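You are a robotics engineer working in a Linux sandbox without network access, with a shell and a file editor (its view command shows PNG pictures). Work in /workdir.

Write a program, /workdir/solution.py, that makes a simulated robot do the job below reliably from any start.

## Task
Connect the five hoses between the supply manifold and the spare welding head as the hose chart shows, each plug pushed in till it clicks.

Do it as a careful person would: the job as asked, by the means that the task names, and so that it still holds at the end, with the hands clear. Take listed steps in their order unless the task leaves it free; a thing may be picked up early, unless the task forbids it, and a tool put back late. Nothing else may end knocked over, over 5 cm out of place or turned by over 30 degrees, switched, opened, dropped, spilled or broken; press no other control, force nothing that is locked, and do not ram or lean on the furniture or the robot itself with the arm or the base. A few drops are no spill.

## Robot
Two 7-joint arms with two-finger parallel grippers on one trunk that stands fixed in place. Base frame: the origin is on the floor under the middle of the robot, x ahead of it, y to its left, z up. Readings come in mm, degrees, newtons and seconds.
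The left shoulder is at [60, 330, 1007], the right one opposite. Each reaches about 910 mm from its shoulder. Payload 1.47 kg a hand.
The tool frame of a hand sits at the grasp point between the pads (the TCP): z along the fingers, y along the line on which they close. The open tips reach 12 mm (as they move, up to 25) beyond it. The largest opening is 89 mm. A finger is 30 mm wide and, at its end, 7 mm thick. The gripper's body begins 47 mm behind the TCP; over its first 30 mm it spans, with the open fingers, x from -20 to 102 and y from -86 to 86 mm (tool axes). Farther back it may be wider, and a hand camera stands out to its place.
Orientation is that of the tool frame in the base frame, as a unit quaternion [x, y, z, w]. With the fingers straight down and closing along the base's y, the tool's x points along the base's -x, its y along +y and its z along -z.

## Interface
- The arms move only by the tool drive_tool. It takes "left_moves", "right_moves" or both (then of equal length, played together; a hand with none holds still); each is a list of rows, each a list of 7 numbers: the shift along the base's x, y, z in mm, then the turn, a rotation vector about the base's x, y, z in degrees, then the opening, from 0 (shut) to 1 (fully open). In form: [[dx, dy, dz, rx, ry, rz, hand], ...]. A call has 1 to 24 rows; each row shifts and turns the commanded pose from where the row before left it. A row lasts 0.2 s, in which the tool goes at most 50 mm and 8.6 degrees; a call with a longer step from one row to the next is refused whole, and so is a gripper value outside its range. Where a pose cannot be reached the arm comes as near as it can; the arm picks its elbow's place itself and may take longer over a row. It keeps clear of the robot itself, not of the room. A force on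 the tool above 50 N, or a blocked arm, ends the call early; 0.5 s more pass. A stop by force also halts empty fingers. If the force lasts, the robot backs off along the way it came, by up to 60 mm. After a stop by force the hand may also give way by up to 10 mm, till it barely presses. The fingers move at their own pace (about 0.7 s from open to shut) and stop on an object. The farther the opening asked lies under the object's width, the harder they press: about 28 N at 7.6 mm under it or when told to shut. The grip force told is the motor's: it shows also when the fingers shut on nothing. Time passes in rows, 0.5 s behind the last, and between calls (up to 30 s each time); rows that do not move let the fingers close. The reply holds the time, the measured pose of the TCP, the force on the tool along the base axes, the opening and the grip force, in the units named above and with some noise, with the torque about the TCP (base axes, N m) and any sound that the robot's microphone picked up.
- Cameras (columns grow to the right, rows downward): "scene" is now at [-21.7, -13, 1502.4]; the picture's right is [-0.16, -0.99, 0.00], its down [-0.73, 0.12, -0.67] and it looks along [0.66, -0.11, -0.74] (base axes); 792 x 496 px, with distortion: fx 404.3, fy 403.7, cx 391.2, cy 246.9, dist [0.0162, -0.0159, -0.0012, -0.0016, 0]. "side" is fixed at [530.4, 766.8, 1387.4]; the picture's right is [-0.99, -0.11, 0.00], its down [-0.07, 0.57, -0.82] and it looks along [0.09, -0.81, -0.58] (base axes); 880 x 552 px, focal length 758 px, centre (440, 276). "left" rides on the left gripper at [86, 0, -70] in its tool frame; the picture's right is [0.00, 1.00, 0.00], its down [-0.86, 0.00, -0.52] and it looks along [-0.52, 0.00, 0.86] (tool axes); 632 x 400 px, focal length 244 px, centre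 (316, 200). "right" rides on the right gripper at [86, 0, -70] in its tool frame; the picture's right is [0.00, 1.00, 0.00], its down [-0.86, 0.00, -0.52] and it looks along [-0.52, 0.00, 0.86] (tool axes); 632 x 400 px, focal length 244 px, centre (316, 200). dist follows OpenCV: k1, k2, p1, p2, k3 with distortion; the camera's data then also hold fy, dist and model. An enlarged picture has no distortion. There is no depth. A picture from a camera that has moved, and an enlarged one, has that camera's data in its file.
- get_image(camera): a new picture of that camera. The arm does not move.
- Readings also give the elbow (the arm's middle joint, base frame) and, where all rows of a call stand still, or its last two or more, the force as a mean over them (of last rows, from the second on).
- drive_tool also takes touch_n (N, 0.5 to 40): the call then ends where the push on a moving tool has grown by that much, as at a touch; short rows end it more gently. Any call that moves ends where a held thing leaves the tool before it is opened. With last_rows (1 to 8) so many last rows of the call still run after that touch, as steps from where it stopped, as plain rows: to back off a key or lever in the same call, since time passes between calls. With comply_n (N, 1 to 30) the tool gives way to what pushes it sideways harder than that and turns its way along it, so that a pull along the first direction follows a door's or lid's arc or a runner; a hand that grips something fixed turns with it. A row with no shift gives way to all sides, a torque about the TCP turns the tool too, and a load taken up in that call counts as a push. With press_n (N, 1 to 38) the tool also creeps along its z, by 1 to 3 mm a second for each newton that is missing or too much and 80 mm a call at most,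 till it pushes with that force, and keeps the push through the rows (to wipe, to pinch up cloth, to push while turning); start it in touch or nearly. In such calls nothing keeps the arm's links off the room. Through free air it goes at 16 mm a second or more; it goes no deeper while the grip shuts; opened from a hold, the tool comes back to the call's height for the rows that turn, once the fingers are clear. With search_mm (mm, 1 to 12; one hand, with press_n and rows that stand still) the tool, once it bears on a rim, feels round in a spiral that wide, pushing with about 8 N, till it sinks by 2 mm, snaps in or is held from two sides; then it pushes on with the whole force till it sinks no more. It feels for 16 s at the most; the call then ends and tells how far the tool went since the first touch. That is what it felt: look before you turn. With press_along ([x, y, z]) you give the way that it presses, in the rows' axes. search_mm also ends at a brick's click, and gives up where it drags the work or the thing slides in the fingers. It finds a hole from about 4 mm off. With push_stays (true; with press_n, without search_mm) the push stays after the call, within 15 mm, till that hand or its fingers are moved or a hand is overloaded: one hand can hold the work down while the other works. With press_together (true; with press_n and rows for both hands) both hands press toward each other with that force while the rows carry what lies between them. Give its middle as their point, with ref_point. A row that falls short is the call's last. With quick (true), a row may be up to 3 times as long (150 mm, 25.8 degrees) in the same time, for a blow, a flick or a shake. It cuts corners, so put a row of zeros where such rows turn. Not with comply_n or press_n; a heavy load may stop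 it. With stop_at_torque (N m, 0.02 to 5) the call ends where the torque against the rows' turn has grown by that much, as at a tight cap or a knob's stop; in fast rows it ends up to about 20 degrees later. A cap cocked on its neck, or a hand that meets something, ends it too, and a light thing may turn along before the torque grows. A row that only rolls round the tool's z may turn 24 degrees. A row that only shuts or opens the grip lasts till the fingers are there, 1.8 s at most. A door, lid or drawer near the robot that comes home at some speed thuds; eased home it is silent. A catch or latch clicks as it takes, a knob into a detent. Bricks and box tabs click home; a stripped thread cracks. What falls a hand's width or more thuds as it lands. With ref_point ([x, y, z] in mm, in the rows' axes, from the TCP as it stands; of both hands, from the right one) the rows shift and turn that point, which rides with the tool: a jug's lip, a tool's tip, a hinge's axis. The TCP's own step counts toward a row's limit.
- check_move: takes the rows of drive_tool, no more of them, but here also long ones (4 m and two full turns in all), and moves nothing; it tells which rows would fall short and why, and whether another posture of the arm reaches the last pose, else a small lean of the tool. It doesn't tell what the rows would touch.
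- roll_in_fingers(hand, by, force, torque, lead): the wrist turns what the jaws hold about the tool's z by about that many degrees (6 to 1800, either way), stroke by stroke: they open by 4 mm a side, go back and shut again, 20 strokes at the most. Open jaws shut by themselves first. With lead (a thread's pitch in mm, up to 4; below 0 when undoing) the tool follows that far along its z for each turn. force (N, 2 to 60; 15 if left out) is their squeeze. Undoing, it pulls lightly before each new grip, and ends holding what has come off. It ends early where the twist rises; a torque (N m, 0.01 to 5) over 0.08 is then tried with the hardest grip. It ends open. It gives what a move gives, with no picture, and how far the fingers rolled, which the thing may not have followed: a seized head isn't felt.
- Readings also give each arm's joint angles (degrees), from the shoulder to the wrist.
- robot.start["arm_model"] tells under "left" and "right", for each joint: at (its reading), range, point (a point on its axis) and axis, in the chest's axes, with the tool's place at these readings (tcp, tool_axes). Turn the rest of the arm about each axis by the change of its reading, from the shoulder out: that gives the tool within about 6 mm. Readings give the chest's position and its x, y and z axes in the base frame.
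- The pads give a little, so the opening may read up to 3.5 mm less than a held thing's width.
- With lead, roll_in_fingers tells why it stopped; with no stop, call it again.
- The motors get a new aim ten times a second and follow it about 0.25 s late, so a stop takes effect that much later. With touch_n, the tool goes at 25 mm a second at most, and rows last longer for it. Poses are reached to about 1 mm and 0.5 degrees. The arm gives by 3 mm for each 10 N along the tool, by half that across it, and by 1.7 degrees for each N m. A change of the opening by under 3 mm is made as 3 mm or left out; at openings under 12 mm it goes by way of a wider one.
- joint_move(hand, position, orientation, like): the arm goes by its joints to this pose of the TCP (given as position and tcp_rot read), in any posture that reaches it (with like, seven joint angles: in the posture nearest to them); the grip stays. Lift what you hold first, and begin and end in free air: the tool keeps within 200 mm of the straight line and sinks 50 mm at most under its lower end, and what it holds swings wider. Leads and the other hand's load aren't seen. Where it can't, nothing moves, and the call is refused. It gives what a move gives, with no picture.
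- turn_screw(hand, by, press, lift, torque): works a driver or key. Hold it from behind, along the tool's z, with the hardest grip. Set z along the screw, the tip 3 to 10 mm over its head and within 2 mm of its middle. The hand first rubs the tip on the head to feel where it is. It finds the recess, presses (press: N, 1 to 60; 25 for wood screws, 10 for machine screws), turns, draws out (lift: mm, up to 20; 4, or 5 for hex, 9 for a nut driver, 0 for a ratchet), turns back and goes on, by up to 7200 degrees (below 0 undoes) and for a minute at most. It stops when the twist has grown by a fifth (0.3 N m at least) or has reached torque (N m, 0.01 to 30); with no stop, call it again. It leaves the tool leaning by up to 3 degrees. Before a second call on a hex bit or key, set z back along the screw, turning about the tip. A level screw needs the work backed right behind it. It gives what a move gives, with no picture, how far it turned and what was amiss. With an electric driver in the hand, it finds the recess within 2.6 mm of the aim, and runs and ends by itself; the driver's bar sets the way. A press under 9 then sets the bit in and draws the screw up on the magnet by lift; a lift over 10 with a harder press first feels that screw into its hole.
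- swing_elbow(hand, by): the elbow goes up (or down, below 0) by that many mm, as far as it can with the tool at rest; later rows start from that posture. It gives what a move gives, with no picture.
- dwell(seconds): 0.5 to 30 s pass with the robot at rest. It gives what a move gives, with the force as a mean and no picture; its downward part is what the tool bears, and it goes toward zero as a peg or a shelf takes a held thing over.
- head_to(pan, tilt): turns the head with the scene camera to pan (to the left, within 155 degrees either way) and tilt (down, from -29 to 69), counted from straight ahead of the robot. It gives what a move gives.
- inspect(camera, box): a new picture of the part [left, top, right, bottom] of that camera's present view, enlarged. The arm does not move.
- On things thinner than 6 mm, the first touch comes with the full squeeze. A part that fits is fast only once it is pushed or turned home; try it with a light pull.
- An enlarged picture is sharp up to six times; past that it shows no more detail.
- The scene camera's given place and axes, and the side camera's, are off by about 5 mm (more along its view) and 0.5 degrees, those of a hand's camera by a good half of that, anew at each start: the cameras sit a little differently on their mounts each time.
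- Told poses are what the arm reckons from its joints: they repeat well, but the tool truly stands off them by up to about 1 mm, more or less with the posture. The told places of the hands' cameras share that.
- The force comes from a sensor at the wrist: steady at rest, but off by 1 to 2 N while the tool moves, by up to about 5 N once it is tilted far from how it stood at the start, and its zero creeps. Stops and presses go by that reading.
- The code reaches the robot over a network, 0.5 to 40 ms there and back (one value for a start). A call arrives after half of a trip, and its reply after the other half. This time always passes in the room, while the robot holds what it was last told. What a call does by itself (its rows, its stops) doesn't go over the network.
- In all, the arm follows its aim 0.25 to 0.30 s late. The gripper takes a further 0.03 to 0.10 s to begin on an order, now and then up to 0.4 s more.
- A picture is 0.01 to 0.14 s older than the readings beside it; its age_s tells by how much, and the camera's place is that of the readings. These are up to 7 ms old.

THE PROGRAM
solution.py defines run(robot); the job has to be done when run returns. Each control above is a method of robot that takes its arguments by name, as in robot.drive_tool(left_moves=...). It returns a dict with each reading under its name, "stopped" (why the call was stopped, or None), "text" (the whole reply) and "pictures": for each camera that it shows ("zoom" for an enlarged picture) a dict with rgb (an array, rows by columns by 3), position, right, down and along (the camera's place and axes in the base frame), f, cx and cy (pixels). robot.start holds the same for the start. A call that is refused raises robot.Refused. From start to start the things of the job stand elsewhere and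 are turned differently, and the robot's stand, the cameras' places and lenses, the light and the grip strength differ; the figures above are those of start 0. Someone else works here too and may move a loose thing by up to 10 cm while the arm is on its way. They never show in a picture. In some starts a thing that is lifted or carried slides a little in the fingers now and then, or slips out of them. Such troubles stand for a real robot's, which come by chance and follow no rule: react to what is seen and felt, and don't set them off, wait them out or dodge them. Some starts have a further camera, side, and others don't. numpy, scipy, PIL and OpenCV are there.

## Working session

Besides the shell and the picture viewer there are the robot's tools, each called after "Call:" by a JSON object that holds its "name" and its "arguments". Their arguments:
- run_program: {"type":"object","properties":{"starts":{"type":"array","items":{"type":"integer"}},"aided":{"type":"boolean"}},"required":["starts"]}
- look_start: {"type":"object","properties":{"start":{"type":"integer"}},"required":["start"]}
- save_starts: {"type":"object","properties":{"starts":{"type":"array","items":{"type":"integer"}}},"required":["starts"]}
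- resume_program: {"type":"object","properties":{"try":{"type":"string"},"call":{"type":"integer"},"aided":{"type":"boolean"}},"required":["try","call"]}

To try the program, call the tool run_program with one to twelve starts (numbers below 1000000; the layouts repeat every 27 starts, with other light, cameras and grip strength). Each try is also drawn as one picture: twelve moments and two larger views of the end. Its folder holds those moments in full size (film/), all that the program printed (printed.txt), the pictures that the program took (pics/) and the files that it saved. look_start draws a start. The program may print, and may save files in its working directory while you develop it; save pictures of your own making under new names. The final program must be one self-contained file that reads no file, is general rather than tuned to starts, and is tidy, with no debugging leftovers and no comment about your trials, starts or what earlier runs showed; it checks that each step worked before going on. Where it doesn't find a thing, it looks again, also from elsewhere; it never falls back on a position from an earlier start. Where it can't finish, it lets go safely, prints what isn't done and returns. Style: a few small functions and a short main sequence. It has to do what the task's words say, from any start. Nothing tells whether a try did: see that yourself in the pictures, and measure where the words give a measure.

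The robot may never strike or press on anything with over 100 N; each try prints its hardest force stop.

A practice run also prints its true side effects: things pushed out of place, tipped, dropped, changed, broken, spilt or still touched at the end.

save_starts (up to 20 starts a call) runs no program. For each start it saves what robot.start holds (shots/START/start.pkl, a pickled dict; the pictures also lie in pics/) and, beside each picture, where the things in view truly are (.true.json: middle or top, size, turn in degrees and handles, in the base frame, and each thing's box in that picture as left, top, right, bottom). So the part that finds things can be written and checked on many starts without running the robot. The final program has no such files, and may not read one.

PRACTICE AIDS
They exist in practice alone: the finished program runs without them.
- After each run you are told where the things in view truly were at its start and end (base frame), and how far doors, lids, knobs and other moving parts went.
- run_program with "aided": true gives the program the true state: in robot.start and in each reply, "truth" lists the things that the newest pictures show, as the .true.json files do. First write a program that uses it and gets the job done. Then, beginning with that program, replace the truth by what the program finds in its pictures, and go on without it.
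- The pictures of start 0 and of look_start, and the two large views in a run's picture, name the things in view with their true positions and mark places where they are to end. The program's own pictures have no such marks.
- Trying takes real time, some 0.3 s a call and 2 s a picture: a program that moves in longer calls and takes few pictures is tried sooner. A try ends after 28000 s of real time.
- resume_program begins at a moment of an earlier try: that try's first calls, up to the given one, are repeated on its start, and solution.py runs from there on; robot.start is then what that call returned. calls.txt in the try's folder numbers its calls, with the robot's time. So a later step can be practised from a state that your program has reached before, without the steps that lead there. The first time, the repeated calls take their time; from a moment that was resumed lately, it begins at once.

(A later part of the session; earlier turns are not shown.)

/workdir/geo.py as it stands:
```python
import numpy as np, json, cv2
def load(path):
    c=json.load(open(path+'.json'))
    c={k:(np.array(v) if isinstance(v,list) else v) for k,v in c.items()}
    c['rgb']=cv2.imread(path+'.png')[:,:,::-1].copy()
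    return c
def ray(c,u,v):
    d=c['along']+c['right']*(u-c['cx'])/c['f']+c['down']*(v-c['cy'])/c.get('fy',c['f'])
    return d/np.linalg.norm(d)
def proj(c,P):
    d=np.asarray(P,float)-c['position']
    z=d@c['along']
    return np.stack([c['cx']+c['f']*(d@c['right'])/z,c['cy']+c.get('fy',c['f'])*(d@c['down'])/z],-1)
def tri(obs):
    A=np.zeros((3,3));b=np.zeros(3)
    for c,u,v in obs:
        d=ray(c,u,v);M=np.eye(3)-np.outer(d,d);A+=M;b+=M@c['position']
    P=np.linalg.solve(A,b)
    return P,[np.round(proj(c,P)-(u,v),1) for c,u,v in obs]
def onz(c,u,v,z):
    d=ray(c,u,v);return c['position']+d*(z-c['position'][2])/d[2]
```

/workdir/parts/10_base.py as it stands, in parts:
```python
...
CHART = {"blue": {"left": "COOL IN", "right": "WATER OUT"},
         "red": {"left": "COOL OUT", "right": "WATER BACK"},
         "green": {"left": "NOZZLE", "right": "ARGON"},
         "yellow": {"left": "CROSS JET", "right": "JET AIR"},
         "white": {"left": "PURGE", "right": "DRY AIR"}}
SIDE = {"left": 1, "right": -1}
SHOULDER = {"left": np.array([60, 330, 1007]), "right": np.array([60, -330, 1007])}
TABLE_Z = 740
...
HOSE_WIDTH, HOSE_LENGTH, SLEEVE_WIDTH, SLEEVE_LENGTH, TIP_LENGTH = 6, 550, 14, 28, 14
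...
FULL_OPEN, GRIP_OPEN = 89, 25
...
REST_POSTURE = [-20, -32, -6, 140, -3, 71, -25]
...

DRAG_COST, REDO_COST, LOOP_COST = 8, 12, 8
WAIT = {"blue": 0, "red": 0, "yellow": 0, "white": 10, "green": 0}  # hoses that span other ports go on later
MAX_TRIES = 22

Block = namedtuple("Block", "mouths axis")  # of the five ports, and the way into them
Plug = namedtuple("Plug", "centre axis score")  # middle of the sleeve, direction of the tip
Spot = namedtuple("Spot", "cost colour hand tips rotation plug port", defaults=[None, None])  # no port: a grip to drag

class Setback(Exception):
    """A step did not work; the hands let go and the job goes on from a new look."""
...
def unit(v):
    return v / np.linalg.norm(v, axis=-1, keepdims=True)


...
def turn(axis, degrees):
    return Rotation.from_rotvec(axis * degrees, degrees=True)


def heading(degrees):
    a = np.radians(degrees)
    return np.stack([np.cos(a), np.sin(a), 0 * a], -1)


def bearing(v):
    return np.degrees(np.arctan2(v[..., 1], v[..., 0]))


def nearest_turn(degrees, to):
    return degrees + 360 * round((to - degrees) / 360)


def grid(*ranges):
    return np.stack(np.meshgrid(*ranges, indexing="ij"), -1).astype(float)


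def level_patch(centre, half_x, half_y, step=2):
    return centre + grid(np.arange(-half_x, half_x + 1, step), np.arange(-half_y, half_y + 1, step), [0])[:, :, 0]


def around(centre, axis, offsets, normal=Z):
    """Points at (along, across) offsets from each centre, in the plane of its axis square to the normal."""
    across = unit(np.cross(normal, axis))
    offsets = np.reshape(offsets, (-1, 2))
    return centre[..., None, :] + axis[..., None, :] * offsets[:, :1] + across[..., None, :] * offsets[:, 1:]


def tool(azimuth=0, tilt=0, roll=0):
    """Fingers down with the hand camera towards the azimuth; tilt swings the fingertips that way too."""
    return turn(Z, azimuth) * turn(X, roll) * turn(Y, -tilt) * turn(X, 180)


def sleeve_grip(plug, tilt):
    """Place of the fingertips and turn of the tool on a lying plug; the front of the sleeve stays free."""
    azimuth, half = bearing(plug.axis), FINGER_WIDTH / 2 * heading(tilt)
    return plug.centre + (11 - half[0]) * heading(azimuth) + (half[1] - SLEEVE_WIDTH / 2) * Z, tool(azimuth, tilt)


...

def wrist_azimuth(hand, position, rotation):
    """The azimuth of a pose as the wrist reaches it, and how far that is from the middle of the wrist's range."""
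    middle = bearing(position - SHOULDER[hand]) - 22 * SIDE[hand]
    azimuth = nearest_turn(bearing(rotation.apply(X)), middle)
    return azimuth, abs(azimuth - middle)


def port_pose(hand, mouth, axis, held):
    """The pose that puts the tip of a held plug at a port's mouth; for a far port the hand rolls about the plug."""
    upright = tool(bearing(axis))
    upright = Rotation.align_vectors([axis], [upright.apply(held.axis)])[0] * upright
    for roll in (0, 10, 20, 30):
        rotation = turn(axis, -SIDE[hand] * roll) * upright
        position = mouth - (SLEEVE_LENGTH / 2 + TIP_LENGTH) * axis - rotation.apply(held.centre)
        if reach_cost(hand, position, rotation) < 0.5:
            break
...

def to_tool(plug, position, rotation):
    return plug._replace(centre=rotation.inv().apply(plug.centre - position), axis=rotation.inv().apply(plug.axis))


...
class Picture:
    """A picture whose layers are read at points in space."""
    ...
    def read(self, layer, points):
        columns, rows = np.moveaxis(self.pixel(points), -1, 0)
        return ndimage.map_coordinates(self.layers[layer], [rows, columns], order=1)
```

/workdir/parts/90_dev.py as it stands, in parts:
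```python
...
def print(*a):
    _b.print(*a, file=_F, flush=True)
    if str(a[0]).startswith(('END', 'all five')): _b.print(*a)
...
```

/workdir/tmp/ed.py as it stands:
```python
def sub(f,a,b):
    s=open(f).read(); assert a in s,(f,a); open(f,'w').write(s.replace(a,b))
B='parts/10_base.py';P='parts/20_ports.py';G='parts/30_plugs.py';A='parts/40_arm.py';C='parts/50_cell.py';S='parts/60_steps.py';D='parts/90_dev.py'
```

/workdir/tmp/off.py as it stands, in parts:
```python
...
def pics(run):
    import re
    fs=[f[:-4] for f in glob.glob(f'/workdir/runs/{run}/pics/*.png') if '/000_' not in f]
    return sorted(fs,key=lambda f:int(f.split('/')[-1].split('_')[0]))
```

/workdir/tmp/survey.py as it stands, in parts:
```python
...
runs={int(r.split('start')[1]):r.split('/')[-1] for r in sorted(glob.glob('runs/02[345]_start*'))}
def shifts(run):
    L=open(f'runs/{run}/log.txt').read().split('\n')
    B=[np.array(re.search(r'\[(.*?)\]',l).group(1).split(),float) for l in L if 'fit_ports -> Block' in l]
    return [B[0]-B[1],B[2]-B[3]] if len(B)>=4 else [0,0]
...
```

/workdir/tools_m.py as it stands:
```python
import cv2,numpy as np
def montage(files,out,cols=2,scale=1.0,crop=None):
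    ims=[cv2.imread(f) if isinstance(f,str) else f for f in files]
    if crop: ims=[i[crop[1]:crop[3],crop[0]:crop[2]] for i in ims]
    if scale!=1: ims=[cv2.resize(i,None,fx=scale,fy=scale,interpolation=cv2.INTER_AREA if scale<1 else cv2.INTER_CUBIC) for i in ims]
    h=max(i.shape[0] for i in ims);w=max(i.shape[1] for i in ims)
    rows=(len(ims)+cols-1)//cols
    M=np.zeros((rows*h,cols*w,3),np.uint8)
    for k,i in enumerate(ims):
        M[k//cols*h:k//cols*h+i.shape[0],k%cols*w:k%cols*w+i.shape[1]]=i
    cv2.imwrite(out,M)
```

```bash
cd /workdir && grep '^T' runs/026_start0/log.txt; grep '^      \.' runs/026_start0/log.txt | grep ' r n' | tail -9 | cut -c1-200; python3 - <<'EOF'
import sys;sys.path.insert(0,'tmp')
from off import *
fs=[f+'.png' for f in pics('026_start0')]
side=[f for f in fs if 'side' in f]; sc=[f for f in fs if 'scene' in f]
montage([side[i] for i in (0,1,2,3,4)]+[sc[-1]],'tmp/a.png',3,0.7)
EOF
```

```text
T None [([526.0, 24.0, 879.0], 90, None), ([578.0, 51.0, 747.0], 90, None)]
T None [([619.0, -1.0, 1094.0], 128, None), ([604.0, 85.0, 748.0], 77, None)]
T None [([617.0, -1.0, 1257.0], 158, None), ([606.0, 97.0, 758.0], 40, None)]
T None [([617.0, -3.0, 1361.0], 168, None), ([627.0, -40.0, 789.0], 6, None)]
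T None [([617.0, -3.0, 1460.0], 168, None), ([623.0, -34.0, 888.0], 5, None)]
T None [([617.0, -3.0, 1460.0], 168, None), ([622.0, -33.0, 887.0], 5, None)]
T None [([617.0, -3.0, 1460.0], 168, None), ([622.0, -33.0, 888.0], 5, None)]
T None [([617.0, -3.0, 1460.0], 168, None), ([623.0, -34.0, 888.0], 5, None)]
T None [([617.0, -3.0, 1460.0], 168, None), ([623.0, -34.0, 888.0], 5, None)]
T None [([617.0, -3.0, 1460.0], 168, None), ([624.0, -34.0, 888.0], 5, None)]
T None [([617.0, -3.0, 1460.0], 168, None), ([624.0, -34.0, 888.0], 5, None)]
T None [([617.0, -3.0, 1460.0], 168, None), ([624.0, -34.0, 888.0], 5, None)]
T None [([617.0, -3.0, 1460.0], 168, None), ([624.0, -34.0, 888.0], 5, None)]
T None [([617.0, -3.0, 1460.0], 168, None), ([624.0, -34.0, 888.0], 5, None)]
T None [([617.0, -3.0, 1460.0], 168, None), ([624.0, -34.0, 888.0], 5, None)]
T None [([617.0, -3.0, 1460.0], 168, None), ([624.0, -34.0, 888.0], 5, None)]
T None [([617.0, -3.0, 1460.0], 168, None), ([624.0, -34.0, 888.0], 5, None)]
T None [([617.0, -3.0, 1460.0], 168, None), ([624.0, -34.0, 888.0], 5, None)]
T None [([617.0, -3.0, 1460.0], 168, None), ([624.0, -34.0, 888.0], 5, None)]
T None [([617.0, -3.0, 1460.0], 168, None), ([624.0, -34.0, 888.0], 5, None)]
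      .39 t67 r n22 d[ 71.8 -26.7 200.5] T7 -> [600.9, -19.8, 1100.0] F[0.2, -0.1, -0.1] gap13.9 q[0, 0, 29, 116, 39, 20, -48] 
      .41 t74 r n16 d[ -0.9  -0.2 150. ] T7 -> [599.3, -19.4, 1250.2] F[-0.2, -0.2, -0.6] gap13.9 q[5, -7, 25, 109, 99, 16, -99] 
      .43 t78 r n10 d[ 0.7 -0.6 99.8] T7 -> [600.1, -20.4, 1349.7] F[-0.1, -0.1, -0.5] gap13.9 q[5, -7, 24, 100, 103, 17, -101] 
      .45 t84 r n24 d[-0.   0.2 41.5] T7 -> [600.3, -20.9, 1390.8] F[-0.1, -0.1, -0.3] gap13.9 q[4, -6, 24, 95, 90, 16, -87] 
      .46 t89 r n24 d[-0.   0.2 41.5] T7 -> [600.5, -21.0, 1431.5] F[-0.2, -0.1, -0.7] gap13.9 q[4, -5, 25, 89, 76, 17, -73] 
      .47 t91 r n10 d[-0.   0.1 17.3] T7 -> [599.9, -20.2, 1448.3] F[-0.1, 0.1, -0.6] gap13.9 q[3, -4, 25, 87, 70, 17, -68] 
      .66 t105 r n24 d[-18.4   0.1   0.8] -> [593.8, -20.7, 1447.5] F[0.0, 0.0, -0.9] gap13.9 q[3, 43, 19, 21, 75, 89, -63] ['right hand out of reach, approached as far as the arm can: row 9 (row 9: t
      .67 t106 r n24 d[-18.4   0.1   0.8] -> [593.6, -20.7, 1448.0] F[0.0, -0.1, -0.8] gap13.9 q[3, 43, 19, 21, 75, 89, -63] ['right hand out of reach, approached as far as the arm can: row 1 (row 1: 
      .68 t107 r n4 d[-3.1  0.   0.1] -> [593.6, -20.7, 1448.0] F[-0.1, 0.0, -0.7] gap13.9 q[3, 43, 19, 21, 75, 89, -63] ['right hand out of reach, approached as far as the arm can: row 1 (row 1: the 
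```

View /workdir/tmp/a.png

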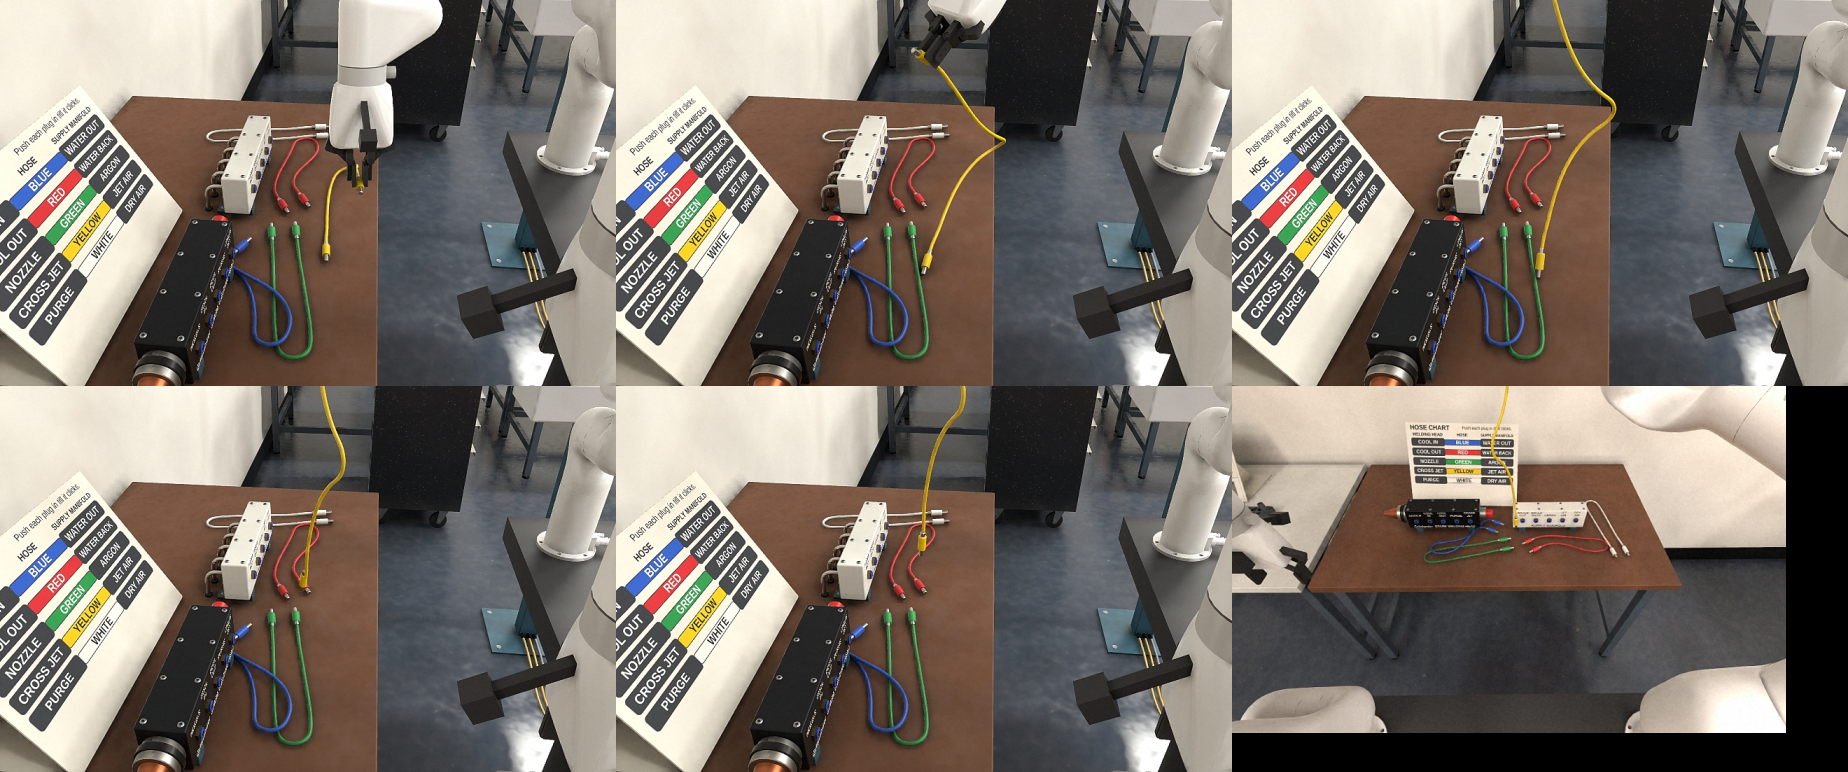

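```bash
cd /workdir && cat > tmp/ik.py <<'EOF'
import sys;sys.path.insert(0,'/workdir/tmp')
from off import *
import pickle
M=pickle.load(open('/workdir/shots/0/start.pkl','rb'))['arm_model']
def fk(h,q,all=False):
    m=M[h];R=np.eye(3);t=np.zeros(3);P=[]
    for a,p,ax,qq in zip(m['at'],m['point'],m['axis'],q):
        P.append(R@p+t+1007*Z)
        r=turn(unit(np.array(ax)),qq-a).as_matrix();p=np.array(p)
        t=t+R@(p-r@p);R=R@r
    pos=R@m['tcp']+t+1007*Z;rot=Rotation.from_matrix(R@np.array(m['tool_axes']).T)
    return (pos,rot,np.array(P)) if all else (pos,rot)
def ik(h,pos,rot,q0,w=0.05):
    lo,hi=np.array(M[h]['range']).T
    q0=np.clip(q0,lo+1e-3,hi-1e-3)
    def f(q):
        p,r=fk(h,q);return np.r_[p-pos,3*(r*rot.inv()).as_rotvec(degrees=True),w*(q-q0)]
    s=least_squares(f,q0,bounds=(lo,hi));return s.x,np.linalg.norm(s.fun[:6])
def follow(h,poses,q,n=12):
    for a,b in zip(poses,poses[1:]):
        a,b=np.array(a,float),np.array(b,float)
        for s in np.linspace(0,1,n+1)[1:]:
            v=a+(b-a)*s;q,e=ik(h,v[:3],tool(*v[3:]),q)
        print('   ',b,q.round().astype(int),'err %.1f'%e,'elbow',fk(h,q,1)[2][3].round(),'wrist',fk(h,q,1)[2][5].round())
    return q
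if __name__=='__main__':
    rest=[340,480,1000,0,0]
    for d in (-90,-70,-110):
      for y in (0,100):
        print('d',d,'y',y)
        hd=heading(d)
        p=np.array([560,y,905.])
        follow('left',[rest,[*(p-200*hd+100*Z),d+180,-45],[*(p-100*hd),d+180,-78],[*p,d+180,-78],[620,220,980,0,12]],np.array(REST_POSTURE,float))
    print('A')
    rest=[340,-480,1000,0,0]
    for az,tilt in ((45,70),(20,70),(0,70),(20,60)):
        follow('right',[rest,[600,-100,770,90,12],[600,-50,1100,az,50],[600,0,1480,az,tilt],[620,-160,1000,0,12]],np.array(REST_POSTURE,float))
EOF
python3 tmp/ik.py; grep ' P30' runs/023_start3/log.txt | cut -c1-150 | head -8
```

```text
d -90 y 0
    [ 560.  200. 1005.   90.  -45.] [-13   8  11 110  46  72  68] err 0.0 elbow [ 151.  341. 1290.] wrist [ 489.  355. 1199.]
    [560. 100. 905.  90. -78.] [-15  29  18 115  78  74  39] err 0.0 elbow [ 244.  364. 1238.] wrist [ 512.  329. 1014.]
    [560.   0. 905.  90. -78.] [ -7  32  23 112  85  64  39] err 0.0 elbow [ 256.  333. 1231.] wrist [ 512.  229. 1014.]
    [620. 220. 980.   0.  12.] [  6  10   7 106  -5  53  15] err 0.0 elbow [ 163.  314. 1286.] wrist [ 497.  239. 1206.]
d -90 y 100
    [ 560.  300. 1005.   90.  -45.] [-19  11   4 105  43  82  62] err 0.0 elbow [ 163.  361. 1285.] wrist [ 493.  449. 1205.]
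    [560. 200. 905.  90. -78.] [-21  30  11 112  70  84  39] err 0.0 elbow [ 242.  391. 1235.] wrist [ 513.  429. 1014.]
    [560. 100. 905.  90. -78.] [-14  29  16 115  78  74  39] err 0.0 elbow [ 244.  361. 1239.] wrist [ 512.  329. 1014.]
    [620. 220. 980.   0.  12.] [  5  10   8 106  -5  53  15] err 0.0 elbow [ 163.  314. 1286.] wrist [ 497.  239. 1206.]
d -70 y 0
    [ 491.59597133  187.93852416 1005.          110.          -45.        ] [-15 -16  16 137  59  57  77] err 0.0 elbow [  33.  308. 1303.] wrist [ 366.  315. 1191.]
    [525.79798567  93.96926208 905.         110.         -78.        ] [-11  14  18 137 105  63  28] err 0.0 elbow [ 180.  338. 1280.] wrist [ 414.  295. 1022.]
    [560.   0. 905. 110. -78.] [ -3  22  23 125 114  53  27] err 0.0 elbow [ 217.  317. 1259.] wrist [ 450.  202. 1022.]
    [620. 220. 980.   0.  12.] [  7  10   5 106  -4  52  14] err 0.0 elbow [ 163.  312. 1286.] wrist [ 497.  239. 1206.]
d -70 y 100
    [ 491.59597133  287.93852416 1005.          110.          -45.        ] [-21 -13   6 133  52  66  70] err 0.0 elbow [  49.  319. 1304.] wrist [ 371.  410. 1198.]
    [525.79798567 193.96926208 905.         110.         -78.        ] [-18  14   8 137  91  73  30] err 0.0 elbow [ 177.  361. 1279.] wrist [ 412.  395. 1020.]
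    [560. 100. 905. 110. -78.] [-10  18  15 130 103  63  31] err 0.0 elbow [ 201.  341. 1269.] wrist [ 446.  301. 1020.]
    [620. 220. 980.   0.  12.] [  6  10   6 106  -5  52  15] err 0.0 elbow [ 163.  313. 1286.] wrist [ 497.  239. 1206.]
d -110 y 0
    [ 628.40402867  187.93852416 1005.           70.          -45.        ] [-10  34  11  73  36  91  66] err 0.0 elbow [ 265.  355. 1222.] wrist [ 615.  355. 1202.]
    [594.20201433  93.96926208 905.          70.         -78.        ] [-14  48  20  84  57  88  50] err 0.0 elbow [ 309.  372. 1165.] wrist [ 619.  331. 1004.]
    [560.   0. 905.  70. -78.] [-7 44 24 93 62 78 49] err 0.0 elbow [ 300.  340. 1182.] wrist [ 585.  237. 1005.]
    [620. 220. 980.   0.  12.] [  3  10  10 106  -5  53  15] err 0.0 elbow [ 164.  316. 1286.] wrist [ 497.  240. 1206.]
d -110 y 100
    [ 628.40402867  287.93852416 1005.           70.          -45.        ] [-16  37   7  66  35 100  59] err 0.0 elbow [ 272.  384. 1209.] wrist [ 617.  449. 1207.]
    [594.20201433 193.96926208 905.          70.         -78.        ] [-20  49  15  81  53  99  48] err 0.0 elbow [ 305.  404. 1159.] wrist [ 620.  430. 1006.]
    [560. 100. 905.  70. -78.] [-14  42  18  94  59  88  46] err 0.0 elbow [ 290.  371. 1191.] wrist [ 588.  335. 1008.]
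    [620. 220. 980.   0.  12.] [  3  10  10 106  -5  53  15] err 0.0 elbow [ 164.  316. 1286.] wrist [ 497.  240. 1206.]
A
    [ 600. -100.  770.   90.   12.] [  7  36  15 104   4  37 -75] err 0.0 elbow [ 270. -292. 1214.] wrist [ 527. -171. 1007.]
    [ 600.  -50. 1100.   45.   50.] [ -1  -3  27 118  45  22 -55] err 0.0 elbow [  93. -307. 1302.] wrist [ 403. -160. 1225.]
    [ 600.    0. 1480.   45.   70.] [  3  10  29  58  14  46 -19] err 0.1 elbow [ 153. -299. 1288.] wrist [ 401. -164. 1497.]
    [ 620. -160. 1000.    0.   12.] [ -2  14  22  99 -11  57  24] err 0.0 elbow [ 176. -314. 1281.] wrist [ 501. -191. 1227.]
    [ 600. -100.  770.   90.   12.] [  7  36  15 104   4  37 -75] err 0.0 elbow [ 270. -292. 1214.] wrist [ 527. -171. 1007.]
    [ 600.  -50. 1100.   20.   50.] [  1  -4  26 122 -19  12  24] err 0.1 elbow [  87. -307. 1303.] wrist [ 391. -159. 1205.]
    [ 600.    0. 1480.   20.   70.] [ 11   9  31  58 -29  48  23] err 0.0 elbow [ 146. -287. 1289.] wrist [ 370. -116. 1499.]
    [ 620. -160. 1000.    0.   12.] [ -1  13  21  99 -10  57  24] err 0.0 elbow [ 176. -312. 1281.] wrist [ 501. -191. 1227.]
    [ 600. -100.  770.   90.   12.] [  7  36  15 104   4  37 -75] err 0.0 elbow [ 270. -292. 1214.] wrist [ 527. -171. 1007.]
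    [ 600.  -50. 1100.    0.   50.] [ 20  -1  13 114 -50  32  68] err 0.0 elbow [ 100. -304. 1301.] wrist [ 393. -120. 1237.]
    [ 600.    0. 1480.    0.   70.] [ 36  21  17  37 -56  70  42] err 0.2 elbow [ 176. -227. 1261.] wrist [ 349.  -51. 1511.]
    [ 620. -160. 1000.    0.   12.] [11 13  8 99 -7 57 22] err 0.0 elbow [ 171. -301. 1281.] wrist [ 500. -188. 1227.]
    [ 600. -100.  770.   90.   12.] [  7  36  15 104   4  37 -75] err 0.0 elbow [ 270. -292. 1214.] wrist [ 527. -171. 1007.]
    [ 600.  -50. 1100.   20.   50.] [  1  -4  26 122 -19  12  24] err 0.1 elbow [  87. -307. 1303.] wrist [ 391. -159. 1205.]
    [ 600.    0. 1480.   20.   60.] [ 31  26  15  23 -26  72  15] err 4.8 elbow [ 201. -228. 1248.] wrist [ 369. -106. 1532.]
    [ 620. -160. 1000.    0.   12.] [13 13  6 99 -6 57 21] err 0.0 elbow [ 171. -299. 1282.] wrist [ 499. -188. 1227.]
      .47 t92 l n10 d[0. 0. 0.] P30 -> [706.6, -149.7, 816.2] F[-32.1, 11.9, -0.7] gap14.0 q[33, 68, -1, 46, 28, 45, 20] ['heard: snap']
      .76 t161 l n10 d[0. 0. 0.] P30 -> [698.4, 315.6, 815.8] F[-33.7, 0.2, 3.8] gap13.5 q[-7, 31, 5, 115, -30, 1, 27] ['heard: snap']
      .103 t220 r n10 d[0. 0. 0.] P30 -> [706.8, 113.8, 817.2] F[-32.1, -12.0, 0.8] gap14.0 q[22, 63, 16, 56, 10, 41, 22] ['heard: snap']
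      .143 t341 l n10 d[0. 0. 0.] P30 -> [706.6, 123.6, 819.4] F[-32.0, 5.8, 2.5] gap14.0 q[10, 45, 12, 80, -16, 48, 28] ['heard: snap']
      .170 t408 r n10 d[0. 0. 0.] P30 -> [706.8, -207.7, 819.0] F[-32.9, -4.3, 5.6] gap13.5 q[-13, 46, 34, 84, -34, 52, 31] ['heard: snap']
      .198 t478 r n10 d[0. 0. 0.] P30 -> [707.9, -255.7, 820.7] F[-32.7, -3.0, 4.3] gap14.0 q[-18, 46, 34, 84, -32, 54, 25] ['heard: snap']
      .227 t557 r n10 d[0. 0. 0.] P30 -> [707.1, 162.8, 815.8] F[-3.9, -1.6, 2.0] gap13.5 q[23, 80, 39, 30, -21, 53, 36] ['heard: snap', 'stops so far
      .398 t897 r n10 d[0. 0. 0.] P30 -> [706.5, -111.8, 819.6] F[-32.8, -7.2, 3.1] gap14.0 q[6, 47, 20, 78, -24, 50, 33] ['heard: snap', 'stops so fa
```

```bash
cd /workdir && mkdir -p old/parts_v3b && cp parts/* old/parts_v3b/ && python3 - <<'EOF'
exec(open('tmp/ed.py').read())
s=open(B).read()
a=s.index('def wrist_azimuth'); b=s.index('def to_tool')
s=s[:a]+'''def wrist_azimuth(hand, position, rotation):
    """The azimuth of a pose as the wrist reaches it, and how far that is from the middle of the wrist's range."""
    middle = bearing(position - SHOULDER[hand]) - 22 * SIDE[hand]
    azimuth = nearest_turn(azimuth_of(rotation), middle)
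    return azimuth, abs(azimuth - middle)


def port_pose(mouth, axis, held):
    """The pose that puts the tip of a held plug at a port's mouth."""
    upright = tool(bearing(axis))
    rotation = Rotation.align_vectors([axis], [upright.apply(held.axis)])[0] * upright
    return mouth - (SLEEVE_LENGTH / 2 + TIP_LENGTH) * axis - rotation.apply(held.centre), rotation


'''+s[b:]
s=s.replace('''def sleeve_grip(''','''def azimuth_of(rotation):
    return bearing(rotation.apply(Y)) + 90


def sleeve_grip(''')
s=s.replace('''DRAG_COST, REDO_COST, LOOP_COST = 8, 12, 8
WAIT = {"blue": 0, "red": 0, "yellow": 0, "white": 10, "green": 0}  # hoses that span other ports go on later
MAX_TRIES = 22
''','''HOIST_Z, HANGING_Z = 1470, 910  # of the TCP, and of the plug that then hangs below it

HOSE_GRIP_COST, REDO_COST, LOOP_COST = 6, 12, 1
RANK = {"blue": 0, "red": 0, "yellow": 0, "green": 1, "white": 2}  # long spans stand in the air, so they go on last
MAX_TRIES = 14
''')
s=s.replace('''Spot = namedtuple("Spot", "cost colour hand tips rotation plug port", defaults=[None, None])  # no port: a grip to drag''',
'''Spot = namedtuple("Spot", "cost colour hand tips rotation plug behind", defaults=[None, 0])  # behind: along the hose''')
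open(B,'w').write(s)

open(A,'w').write('''

# ---------------------------------------------------------------- the arms

def drive(rows, **options):
    """Play rows of shifts and turns for one arm or both; returns the last reply, which tells of any stop."""
    robot, count = next((arm.robot, len(own)) for arm, own in rows.items())
    for first in range(0, count, 24):
        reply = robot.drive_tool(**{arm.name + "_moves": [[*row, arm.opening / FULL_OPEN] for row in own[first:first + 24].tolist()]
                                    for arm, own in rows.items()}, **options)
        for arm in rows:
            arm.note(reply)
        if reply["stopped"]:
            break
    return reply


def move(poses, step=40, slack=6, **options):
    """Take one arm or both straight to their poses; a stop or a miss is a setback."""
    rows = {arm: arm.route(*pose, 20) for arm, pose in poses.items()}
    shift, swing = np.max([np.linalg.norm(own.reshape(-1, 2, 3), axis=2).max(0) for own in rows.values()], 0)
    count = int(20 * max(shift / step, swing / min(7, step / 2))) + 1
    reply = drive({arm: arm.route(*pose, count) for arm, pose in poses.items()}, **options)
    for arm, (position, _) in poses.items():
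        if reply["stopped"] or np.linalg.norm(position - arm.position) > slack:
            raise Setback(f"the {arm.name} hand did not arrive ({reply['stopped'] or 'out of reach'})")


def carry(poses, slack=np.inf):
    """Move with a hose or a plug in the fingers, stopping where it catches."""
    move(poses, step=10, slack=slack, touch_n=7)
    for arm in poses:
        if arm.gap < 3:
            raise Setback(f"the hose slipped from the {arm.name} hand")


class Arm:
    """Moves, grip and camera of one hand. Its azimuth counts on through whole turns of the wrist."""

    def __init__(self, robot, name):
        self.robot, self.name, self.side = robot, name, SIDE[name]
        self.opening, self.camera_error = FULL_OPEN, np.zeros(3)
        self.plug = None  # the plug in the fingers, in the tool's axes
        self.azimuth = self.side * robot.start[name + "_joint angles"][6]
        self.note(robot.start)
        self.first_view = Picture(robot.start["pictures"][name]), self.position, self.rotation

    def note(self, reply):
        self.position = np.array(reply[self.name + "_position"])
        self.rotation = Rotation.from_quat(reply[self.name + "_tcp_rot"])
        self.gap = reply[self.name + "_finger_gap"]
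        self.joints = np.array(reply[self.name + "_joint angles"])
        self.azimuth = nearest_turn(azimuth_of(self.rotation), self.azimuth)

    def route(self, position, rotation, count):
        """So many rows that lead straight to a pose, the wrist turning the way that its range allows."""
        if rotation is None:
            rotation, azimuth = self.rotation, self.azimuth
        else:
            azimuth = wrist_azimuth(self.name, position, rotation)[0]
        lean = turn(Z, -self.azimuth) * self.rotation
        swing = (turn(Z, -azimuth) * rotation * lean.inv()).as_rotvec(degrees=True)
        parts = np.linspace(0, 1, count + 1)[:, None]
        poses = turn(Z, self.azimuth + parts * (azimuth - self.azimuth)) * turn(swing, parts) * lean
        return np.c_[np.tile((position - self.position) / count, (count, 1)), (poses[1:] * poses[:-1].inv()).as_rotvec(degrees=True)]

    def shift(self, shifts, **options):
        return drive({self: np.c_[shifts, np.zeros_like(shifts)]}, **options)

    def move(self, position, rotation=None, **options):
        move({self: (position, rotation)}, **options)

    def carry(self, position, rotation=None):
        carry({self: (position, rotation)})

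    def grip(self, opening):
        self.opening, self.plug = opening, None
        self.shift(np.zeros((1, 3)))

    def hold(self, plug, colour):
        """Shut the fingers on the sleeve of a plug."""
        self.grip(0)
        if not 13.2 < self.gap < 15.5:
            raise Setback(f"the fingers closed to {self.gap} mm instead of on the {colour} plug")
        held = to_tool(plug, self.position, self.rotation)
        self.plug = Plug(held.centre * [1, 0, 1], unit(held.axis * [1, 0, 1]), held.score)

    def withdraw(self):
        """Open a little and back out along the fingers; if a hose catches on a knuckle, step aside from it."""
        self.grip(max(GRIP_OPEN, self.opening))
        goal = self.position - 90 * self.rotation.apply(Z)
        for aside in (0, 40, -40):
            with suppress(Setback):
                self.move(goal + aside * self.rotation.apply(Y), step=10, slack=np.inf, touch_n=7)
                return
            with suppress(Setback):
                self.move(self.position + 10 * self.rotation.apply(Z), step=5, touch_n=7)

    def park(self):
        """Rise clear of the work and go where the head camera sees the whole table."""
        if self.position[2] < 890:
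            self.move(np.r_[self.position[:2], 900], step=25, slack=np.inf)
        self.move(np.array([340, 480 * self.side, 1000]), tool(), slack=np.inf)
        if abs(self.joints - REST_POSTURE).max() > 45:
            with suppress(self.robot.Refused):
                self.note(self.robot.joint_move(hand=self.name, position=self.position.tolist(),
                                                orientation=tool().as_quat().tolist(), like=REST_POSTURE))
                self.azimuth = 0

    def look(self, points=None):
        """A picture from the hand camera, enlarged round the points if there are any."""
        if points is None:
            data = self.robot.get_image(camera=self.name)["pictures"][self.name]
        else:
            picture, position, rotation = self.first_view
            box = picture.box(position + (rotation * self.rotation.inv()).apply(points.reshape(-1, 3) - self.position))
            data = self.robot.inspect(camera=self.name, box=box)["pictures"]["zoom"]
        return Picture(data, self.rotation.apply(self.camera_error))
''')
EOF
cat > tmp/cover.py <<'EOF'
import sys;sys.path.insert(0,'/workdir/tmp')
from survey import *
import time
def crossing(picture, lower, upper, points):
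    """How clearly, and where, the upper hose interrupts the lower one on a grid of points (2 mm apart)."""
    near = ndimage.maximum_filter(picture.read(lower, points), 11)
    centres = points[(picture.read(upper, points) > 0.6) & (near > 0.6)]
    if not len(centres): return 0, None
    centres, ways = np.broadcast_arrays(centres[:, None], heading(np.arange(0, 180, 5)))
    line = around(centres, ways, grid(np.arange(-40, 41, 2), [0]))
    low, up = picture.read(lower, line), picture.read(upper, line)
    hidden = np.minimum(1, low + up)
    best=np.zeros(centres.shape[:2])
    for r in (4,6,9,12):
        ends=np.minimum(low[...,20-r-5:20-r+1].mean(-1),low[...,20+r:20+r+6].mean(-1))
        best=np.maximum(best,ends*hidden[...,20-r:20+r+1].mean(-1)**2)
    return best.max(), centres[:,0][best.max(1).argmax()]
area = level_patch(np.array([660, 0, TABLE_Z+7]), 220, 560)
for s in range(27):
    fs=pics(runs[s]);sh=shifts(runs[s]); sc=[Picture(load(f),d) for f,d in zip(fs[9:11],sh)]
    t=time.time();o=[]
    for a in CHART:
        for b in CHART:
            if a!=b:
                v,p=max((crossing(p,a,b,area) for p in sc),key=lambda r:r[0])
                if v>0.35:o.append(f'{b}/{a} {v:.2f} {p[:2].astype(int)}')
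    print(s,'; '.join(o),'t%.1f'%(time.time()-t))
EOF
python3 tmp/cover.py
```

```text
0 green/blue 0.54 [632 246]; white/blue 1.00 [742  64]; white/red 0.99 [ 648 -124]; blue/green 0.88 [630 250]; yellow/green 0.82 [642  -4]; white/green 1.00 [640  14]; green/yellow 0.41 [642  -6]; white/yellow 1.00 [576   0]; blue/white 1.00 [ 774 -272]; red/white 0.60 [678 -84]; green/white 0.50 [686   0]; yellow/white 0.52 [576  26] t1.8
1 white/blue 1.00 [638 144]; yellow/red 0.78 [602 -42]; white/red 1.00 [580  18]; yellow/green 0.78 [526 442]; white/green 1.00 [524 194]; white/yellow 0.98 [574 -90]; blue/white 1.00 [770 -68]; red/white 0.56 [578  38]; green/white 0.58 [528 174]; yellow/white 0.49 [560 -72] t1.4
2 green/blue 0.90 [710 110]; white/blue 1.00 [738  34]; white/red 0.99 [640  -6]; blue/green 0.68 [674 160]; yellow/green 1.00 [722 334]; white/green 1.00 [662 122]; white/yellow 0.99 [ 694 -122]; blue/white 1.00 [ 772 -276]; red/white 0.47 [640  18]; green/white 0.54 [652 104]; yellow/white 0.98 [ 704 -328] t1.6
3 white/blue 1.00 [770  50]; white/red 0.99 [658 -80]; yellow/green 0.85 [530 422]; white/green 1.00 [548 168]; white/yellow 1.00 [634  28]; blue/white 1.00 [ 774 -120]; red/white 0.86 [ 726 -320]; green/white 0.53 [600 148]; yellow/white 0.45 [682  52] t1.6
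4 green/blue 0.75 [574  56]; white/blue 1.00 [702  80]; white/red 1.00 [682 -78]; blue/green 0.92 [676 156]; yellow/green 0.81 [718 242]; white/green 1.00 [580  68]; white/yellow 1.00 [530 -32]; blue/white 1.00 [ 772 -170]; red/white 0.99 [832  52]; green/white 0.47 [614  36]; yellow/white 0.55 [580 -34] t1.6
5 white/blue 1.00 [652 154]; white/red 0.99 [ 662 -102]; yellow/green 0.88 [480 360]; white/green 1.00 [516 106]; white/yellow 0.99 [594 -86]; blue/white 1.00 [ 772 -274]; red/white 0.57 [650 -86]; green/white 0.67 [568  92]; yellow/white 0.49 [594 -60] t1.3
6 white/blue 1.00 [680 112]; white/red 1.00 [592   6]; yellow/green 0.90 [472 382]; white/green 1.00 [508 124]; green/yellow 0.38 [488 182]; white/yellow 0.99 [ 522 -102]; blue/white 1.00 [ 774 -276]; red/white 0.99 [846  54]; green/white 0.66 [556 116]; yellow/white 0.38 [522 -76] t1.4
7 green/blue 0.78 [612 314]; white/blue 1.00 [604 126]; white/red 1.00 [602   2]; blue/green 0.69 [550 374]; yellow/green 0.89 [606 436]; white/green 1.00 [510 206]; white/yellow 0.99 [718 -24]; blue/white 1.00 [774 -64]; red/white 0.50 [570  38]; green/white 0.63 [508 186]; yellow/white 0.47 [708  -8] t1.5
8 white/blue 1.00 [646 168]; white/red 1.00 [538   6]; blue/green 0.36 [662 354]; yellow/green 0.85 [664 440]; white/green 1.00 [550 210]; green/yellow 0.36 [564 260]; white/yellow 0.99 [652  32]; blue/white 1.00 [ 772 -272]; red/white 0.49 [590  20]; green/white 0.57 [584 174]; yellow/white 0.47 [654  58] t1.5
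9 white/blue 1.00 [678  74]; yellow/red 0.59 [ 578 -274]; white/red 1.00 [564 -14]; yellow/green 0.89 [580 436]; white/green 1.00 [540 218]; red/yellow 0.43 [558 -74]; green/yellow 0.49 [580 284]; white/yellow 0.99 [536 -94]; blue/white 1.00 [774 -62]; red/white 0.52 [612   8]; green/white 0.59 [544 198]; yellow/white 0.50 [538 -68] t1.5
10 white/blue 1.00 [652 118]; white/red 1.00 [666 -82]; yellow/green 0.74 [538 318]; white/green 1.00 [532  70]; green/yellow 0.37 [516 140]; white/yellow 1.00 [512 -80]; blue/white 1.00 [776 -58]; red/white 0.52 [624 -50]; green/white 0.60 [580  58]; yellow/white 0.80 [ 796 -272] t1.4
11 white/blue 1.00 [608  72]; white/red 0.99 [682 -42]; yellow/green 0.73 [666 302]; white/green 1.00 [656 250]; white/yellow 0.97 [568  46]; blue/white 1.00 [780 -60]; red/white 0.54 [670 -20]; green/white 0.64 [654 230]; yellow/white 0.50 [518  62] t1.5
12 white/blue 1.00 [670  78]; white/red 1.00 [516   0]; yellow/green 1.00 [476 488]; white/green 1.00 [508 252]; green/yellow 0.45 [482 476]; white/yellow 0.98 [ 592 -148]; blue/white 1.00 [772 -60]; red/white 0.50 [518  20]; green/white 0.67 [558 250]; yellow/white 0.45 [ 638 -124] t1.4
13 white/blue 1.00 [650 158]; white/red 1.00 [666   4]; yellow/green 0.62 [574 302]; white/green 1.00 [542  66]; white/yellow 1.00 [574 -58]; blue/white 1.00 [ 770 -118]; red/white 0.49 [670  24]; green/white 0.67 [544  48]; yellow/white 0.39 [580 -32] t1.5
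14 green/blue 0.92 [566 222]; white/blue 1.00 [622 142]; white/red 0.99 [ 670 -126]; blue/green 0.90 [602 174]; yellow/green 0.76 [624 338]; white/green 1.00 [520  98]; green/yellow 0.38 [640 298]; white/yellow 0.97 [624  20]; blue/white 1.00 [778 -62]; red/white 0.57 [700 -84]; green/white 0.68 [576  66]; yellow/white 0.50 [622  40] t1.6
15 white/blue 1.00 [646  54]; yellow/red 0.35 [ 628 -236]; white/red 1.00 [586  16]; yellow/green 0.71 [690 462]; white/green 1.00 [550 272]; red/yellow 0.85 [ 630 -242]; green/yellow 0.41 [620 436]; white/yellow 0.98 [542 -76]; blue/white 1.00 [ 772 -222]; red/white 0.55 [580  40]; green/white 0.64 [546 252]; yellow/white 0.49 [538 -54] t1.7
16 green/blue 0.73 [686 258]; white/blue 1.00 [708  26]; yellow/red 0.80 [592 -74]; white/red 1.00 [536  -6]; blue/green 0.90 [644 272]; yellow/green 0.90 [660 384]; white/green 1.00 [696 126]; red/yellow 0.86 [ 574 -254]; green/yellow 0.41 [666 218]; white/yellow 1.00 [590 -96]; blue/white 1.00 [778 -60]; red/white 0.50 [586 -38]; green/white 0.59 [648 128]; yellow/white 0.49 [584 -70] t2.0
17 green/blue 0.89 [680 322]; white/blue 1.00 [684 226]; white/red 0.99 [710 -86]; blue/green 0.73 [692 414]; yellow/green 0.88 [714 370]; white/green 1.00 [572 206]; green/yellow 0.36 [664 386]; white/yellow 1.00 [ 550 -110]; blue/white 1.00 [ 778 -128]; red/white 1.00 [ 840 -250]; green/white 0.64 [562 192]; yellow/white 0.76 [ 798 -224] t1.9
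18 white/blue 1.00 [674  32]; white/red 1.00 [588  -4]; yellow/green 0.47 [466 262]; white/green 1.00 [508 156]; white/yellow 1.00 [ 524 -124]; blue/white 1.00 [776 -62]; red/white 0.64 [584  14]; green/white 0.65 [516 138]; yellow/white 0.50 [526 -98] t1.5
19 white/blue 1.00 [612 192]; yellow/red 0.75 [694 -98]; white/red 1.00 [638  28]; yellow/green 0.93 [510 332]; white/green 1.00 [520  70]; red/yellow 0.80 [682 -32]; green/yellow 0.36 [482 280]; white/yellow 1.00 [706 -26]; blue/white 1.00 [ 770 -270]; red/white 0.60 [686  22]; green/white 0.63 [526  52]; yellow/white 0.50 [692 -10] t2.1
20 green/blue 0.87 [524 322]; white/blue 1.00 [622 180]; yellow/red 0.69 [ 588 -252]; white/red 1.00 [614 -18]; blue/green 0.59 [496 398]; yellow/green 0.72 [476 382]; white/green 1.00 [504 140]; green/yellow 0.48 [474 320]; white/yellow 0.99 [ 530 -130]; blue/white 1.00 [774 -64]; red/white 0.53 [664 -10]; green/white 0.52 [536 130]; yellow/white 0.88 [ 572 -390] t1.7
21 green/blue 0.92 [620 228]; white/blue 1.00 [706  72]; white/red 1.00 [ 688 -116]; blue/green 0.92 [646 324]; yellow/green 0.96 [716 338]; white/green 1.00 [550 172]; green/yellow 0.37 [596 206]; white/yellow 1.00 [550 -46]; blue/white 1.00 [774 -62]; red/white 0.52 [688 -94]; green/white 0.68 [552 146]; yellow/white 0.54 [556 -26] t1.5
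22 white/blue 1.00 [674 126]; yellow/red 0.81 [ 566 -108]; white/red 1.00 [636  18]; yellow/green 0.93 [600 478]; white/green 1.00 [542 238]; red/yellow 0.76 [ 532 -176]; green/yellow 0.48 [588 290]; white/yellow 1.00 [506 -70]; blue/white 1.00 [ 774 -272]; red/white 0.65 [686  16]; green/white 0.67 [588 210]; yellow/white 0.51 [500 -46] t1.6
23 white/blue 1.00 [644  60]; white/red 0.99 [692 -70]; blue/green 0.75 [600 166]; yellow/green 0.53 [578 108]; white/green 1.00 [586 102]; green/yellow 0.36 [486 236]; white/yellow 1.00 [ 598 -128]; blue/white 1.00 [770 -70]; red/white 0.99 [844  56]; green/white 0.67 [602  84]; yellow/white 0.49 [ 546 -120] t1.6
24 white/blue 1.00 [636  58]; white/red 0.99 [660 -42]; yellow/green 0.93 [532 360]; white/green 1.00 [518 114]; white/yellow 1.00 [524 -32]; blue/white 1.00 [774 -70]; red/white 0.98 [844  64]; green/white 0.67 [568 102]; yellow/white 0.52 [516 -10] t1.7
25 white/blue 1.00 [684  40]; yellow/red 0.79 [ 554 -222]; white/red 0.99 [658 -96]; yellow/green 0.98 [526 354]; white/green 1.00 [528 130]; green/yellow 0.50 [474 350]; white/yellow 0.99 [538 -88]; blue/white 1.00 [ 772 -274]; red/white 0.62 [658 -74]; green/white 0.66 [532 106]; yellow/white 0.58 [530 -66] t1.5
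26 green/blue 0.39 [588 330]; white/blue 1.00 [652  92]; white/red 1.00 [654 -96]; blue/green 0.94 [590 338]; yellow/green 0.93 [666 454]; white/green 1.00 [602 214]; green/yellow 0.39 [612 432]; white/yellow 0.99 [556  74]; blue/white 1.00 [ 772 -274]; red/white 0.61 [666 -82]; green/white 0.40 [552 206]; yellow/white 0.49 [606  72] t1.5
```

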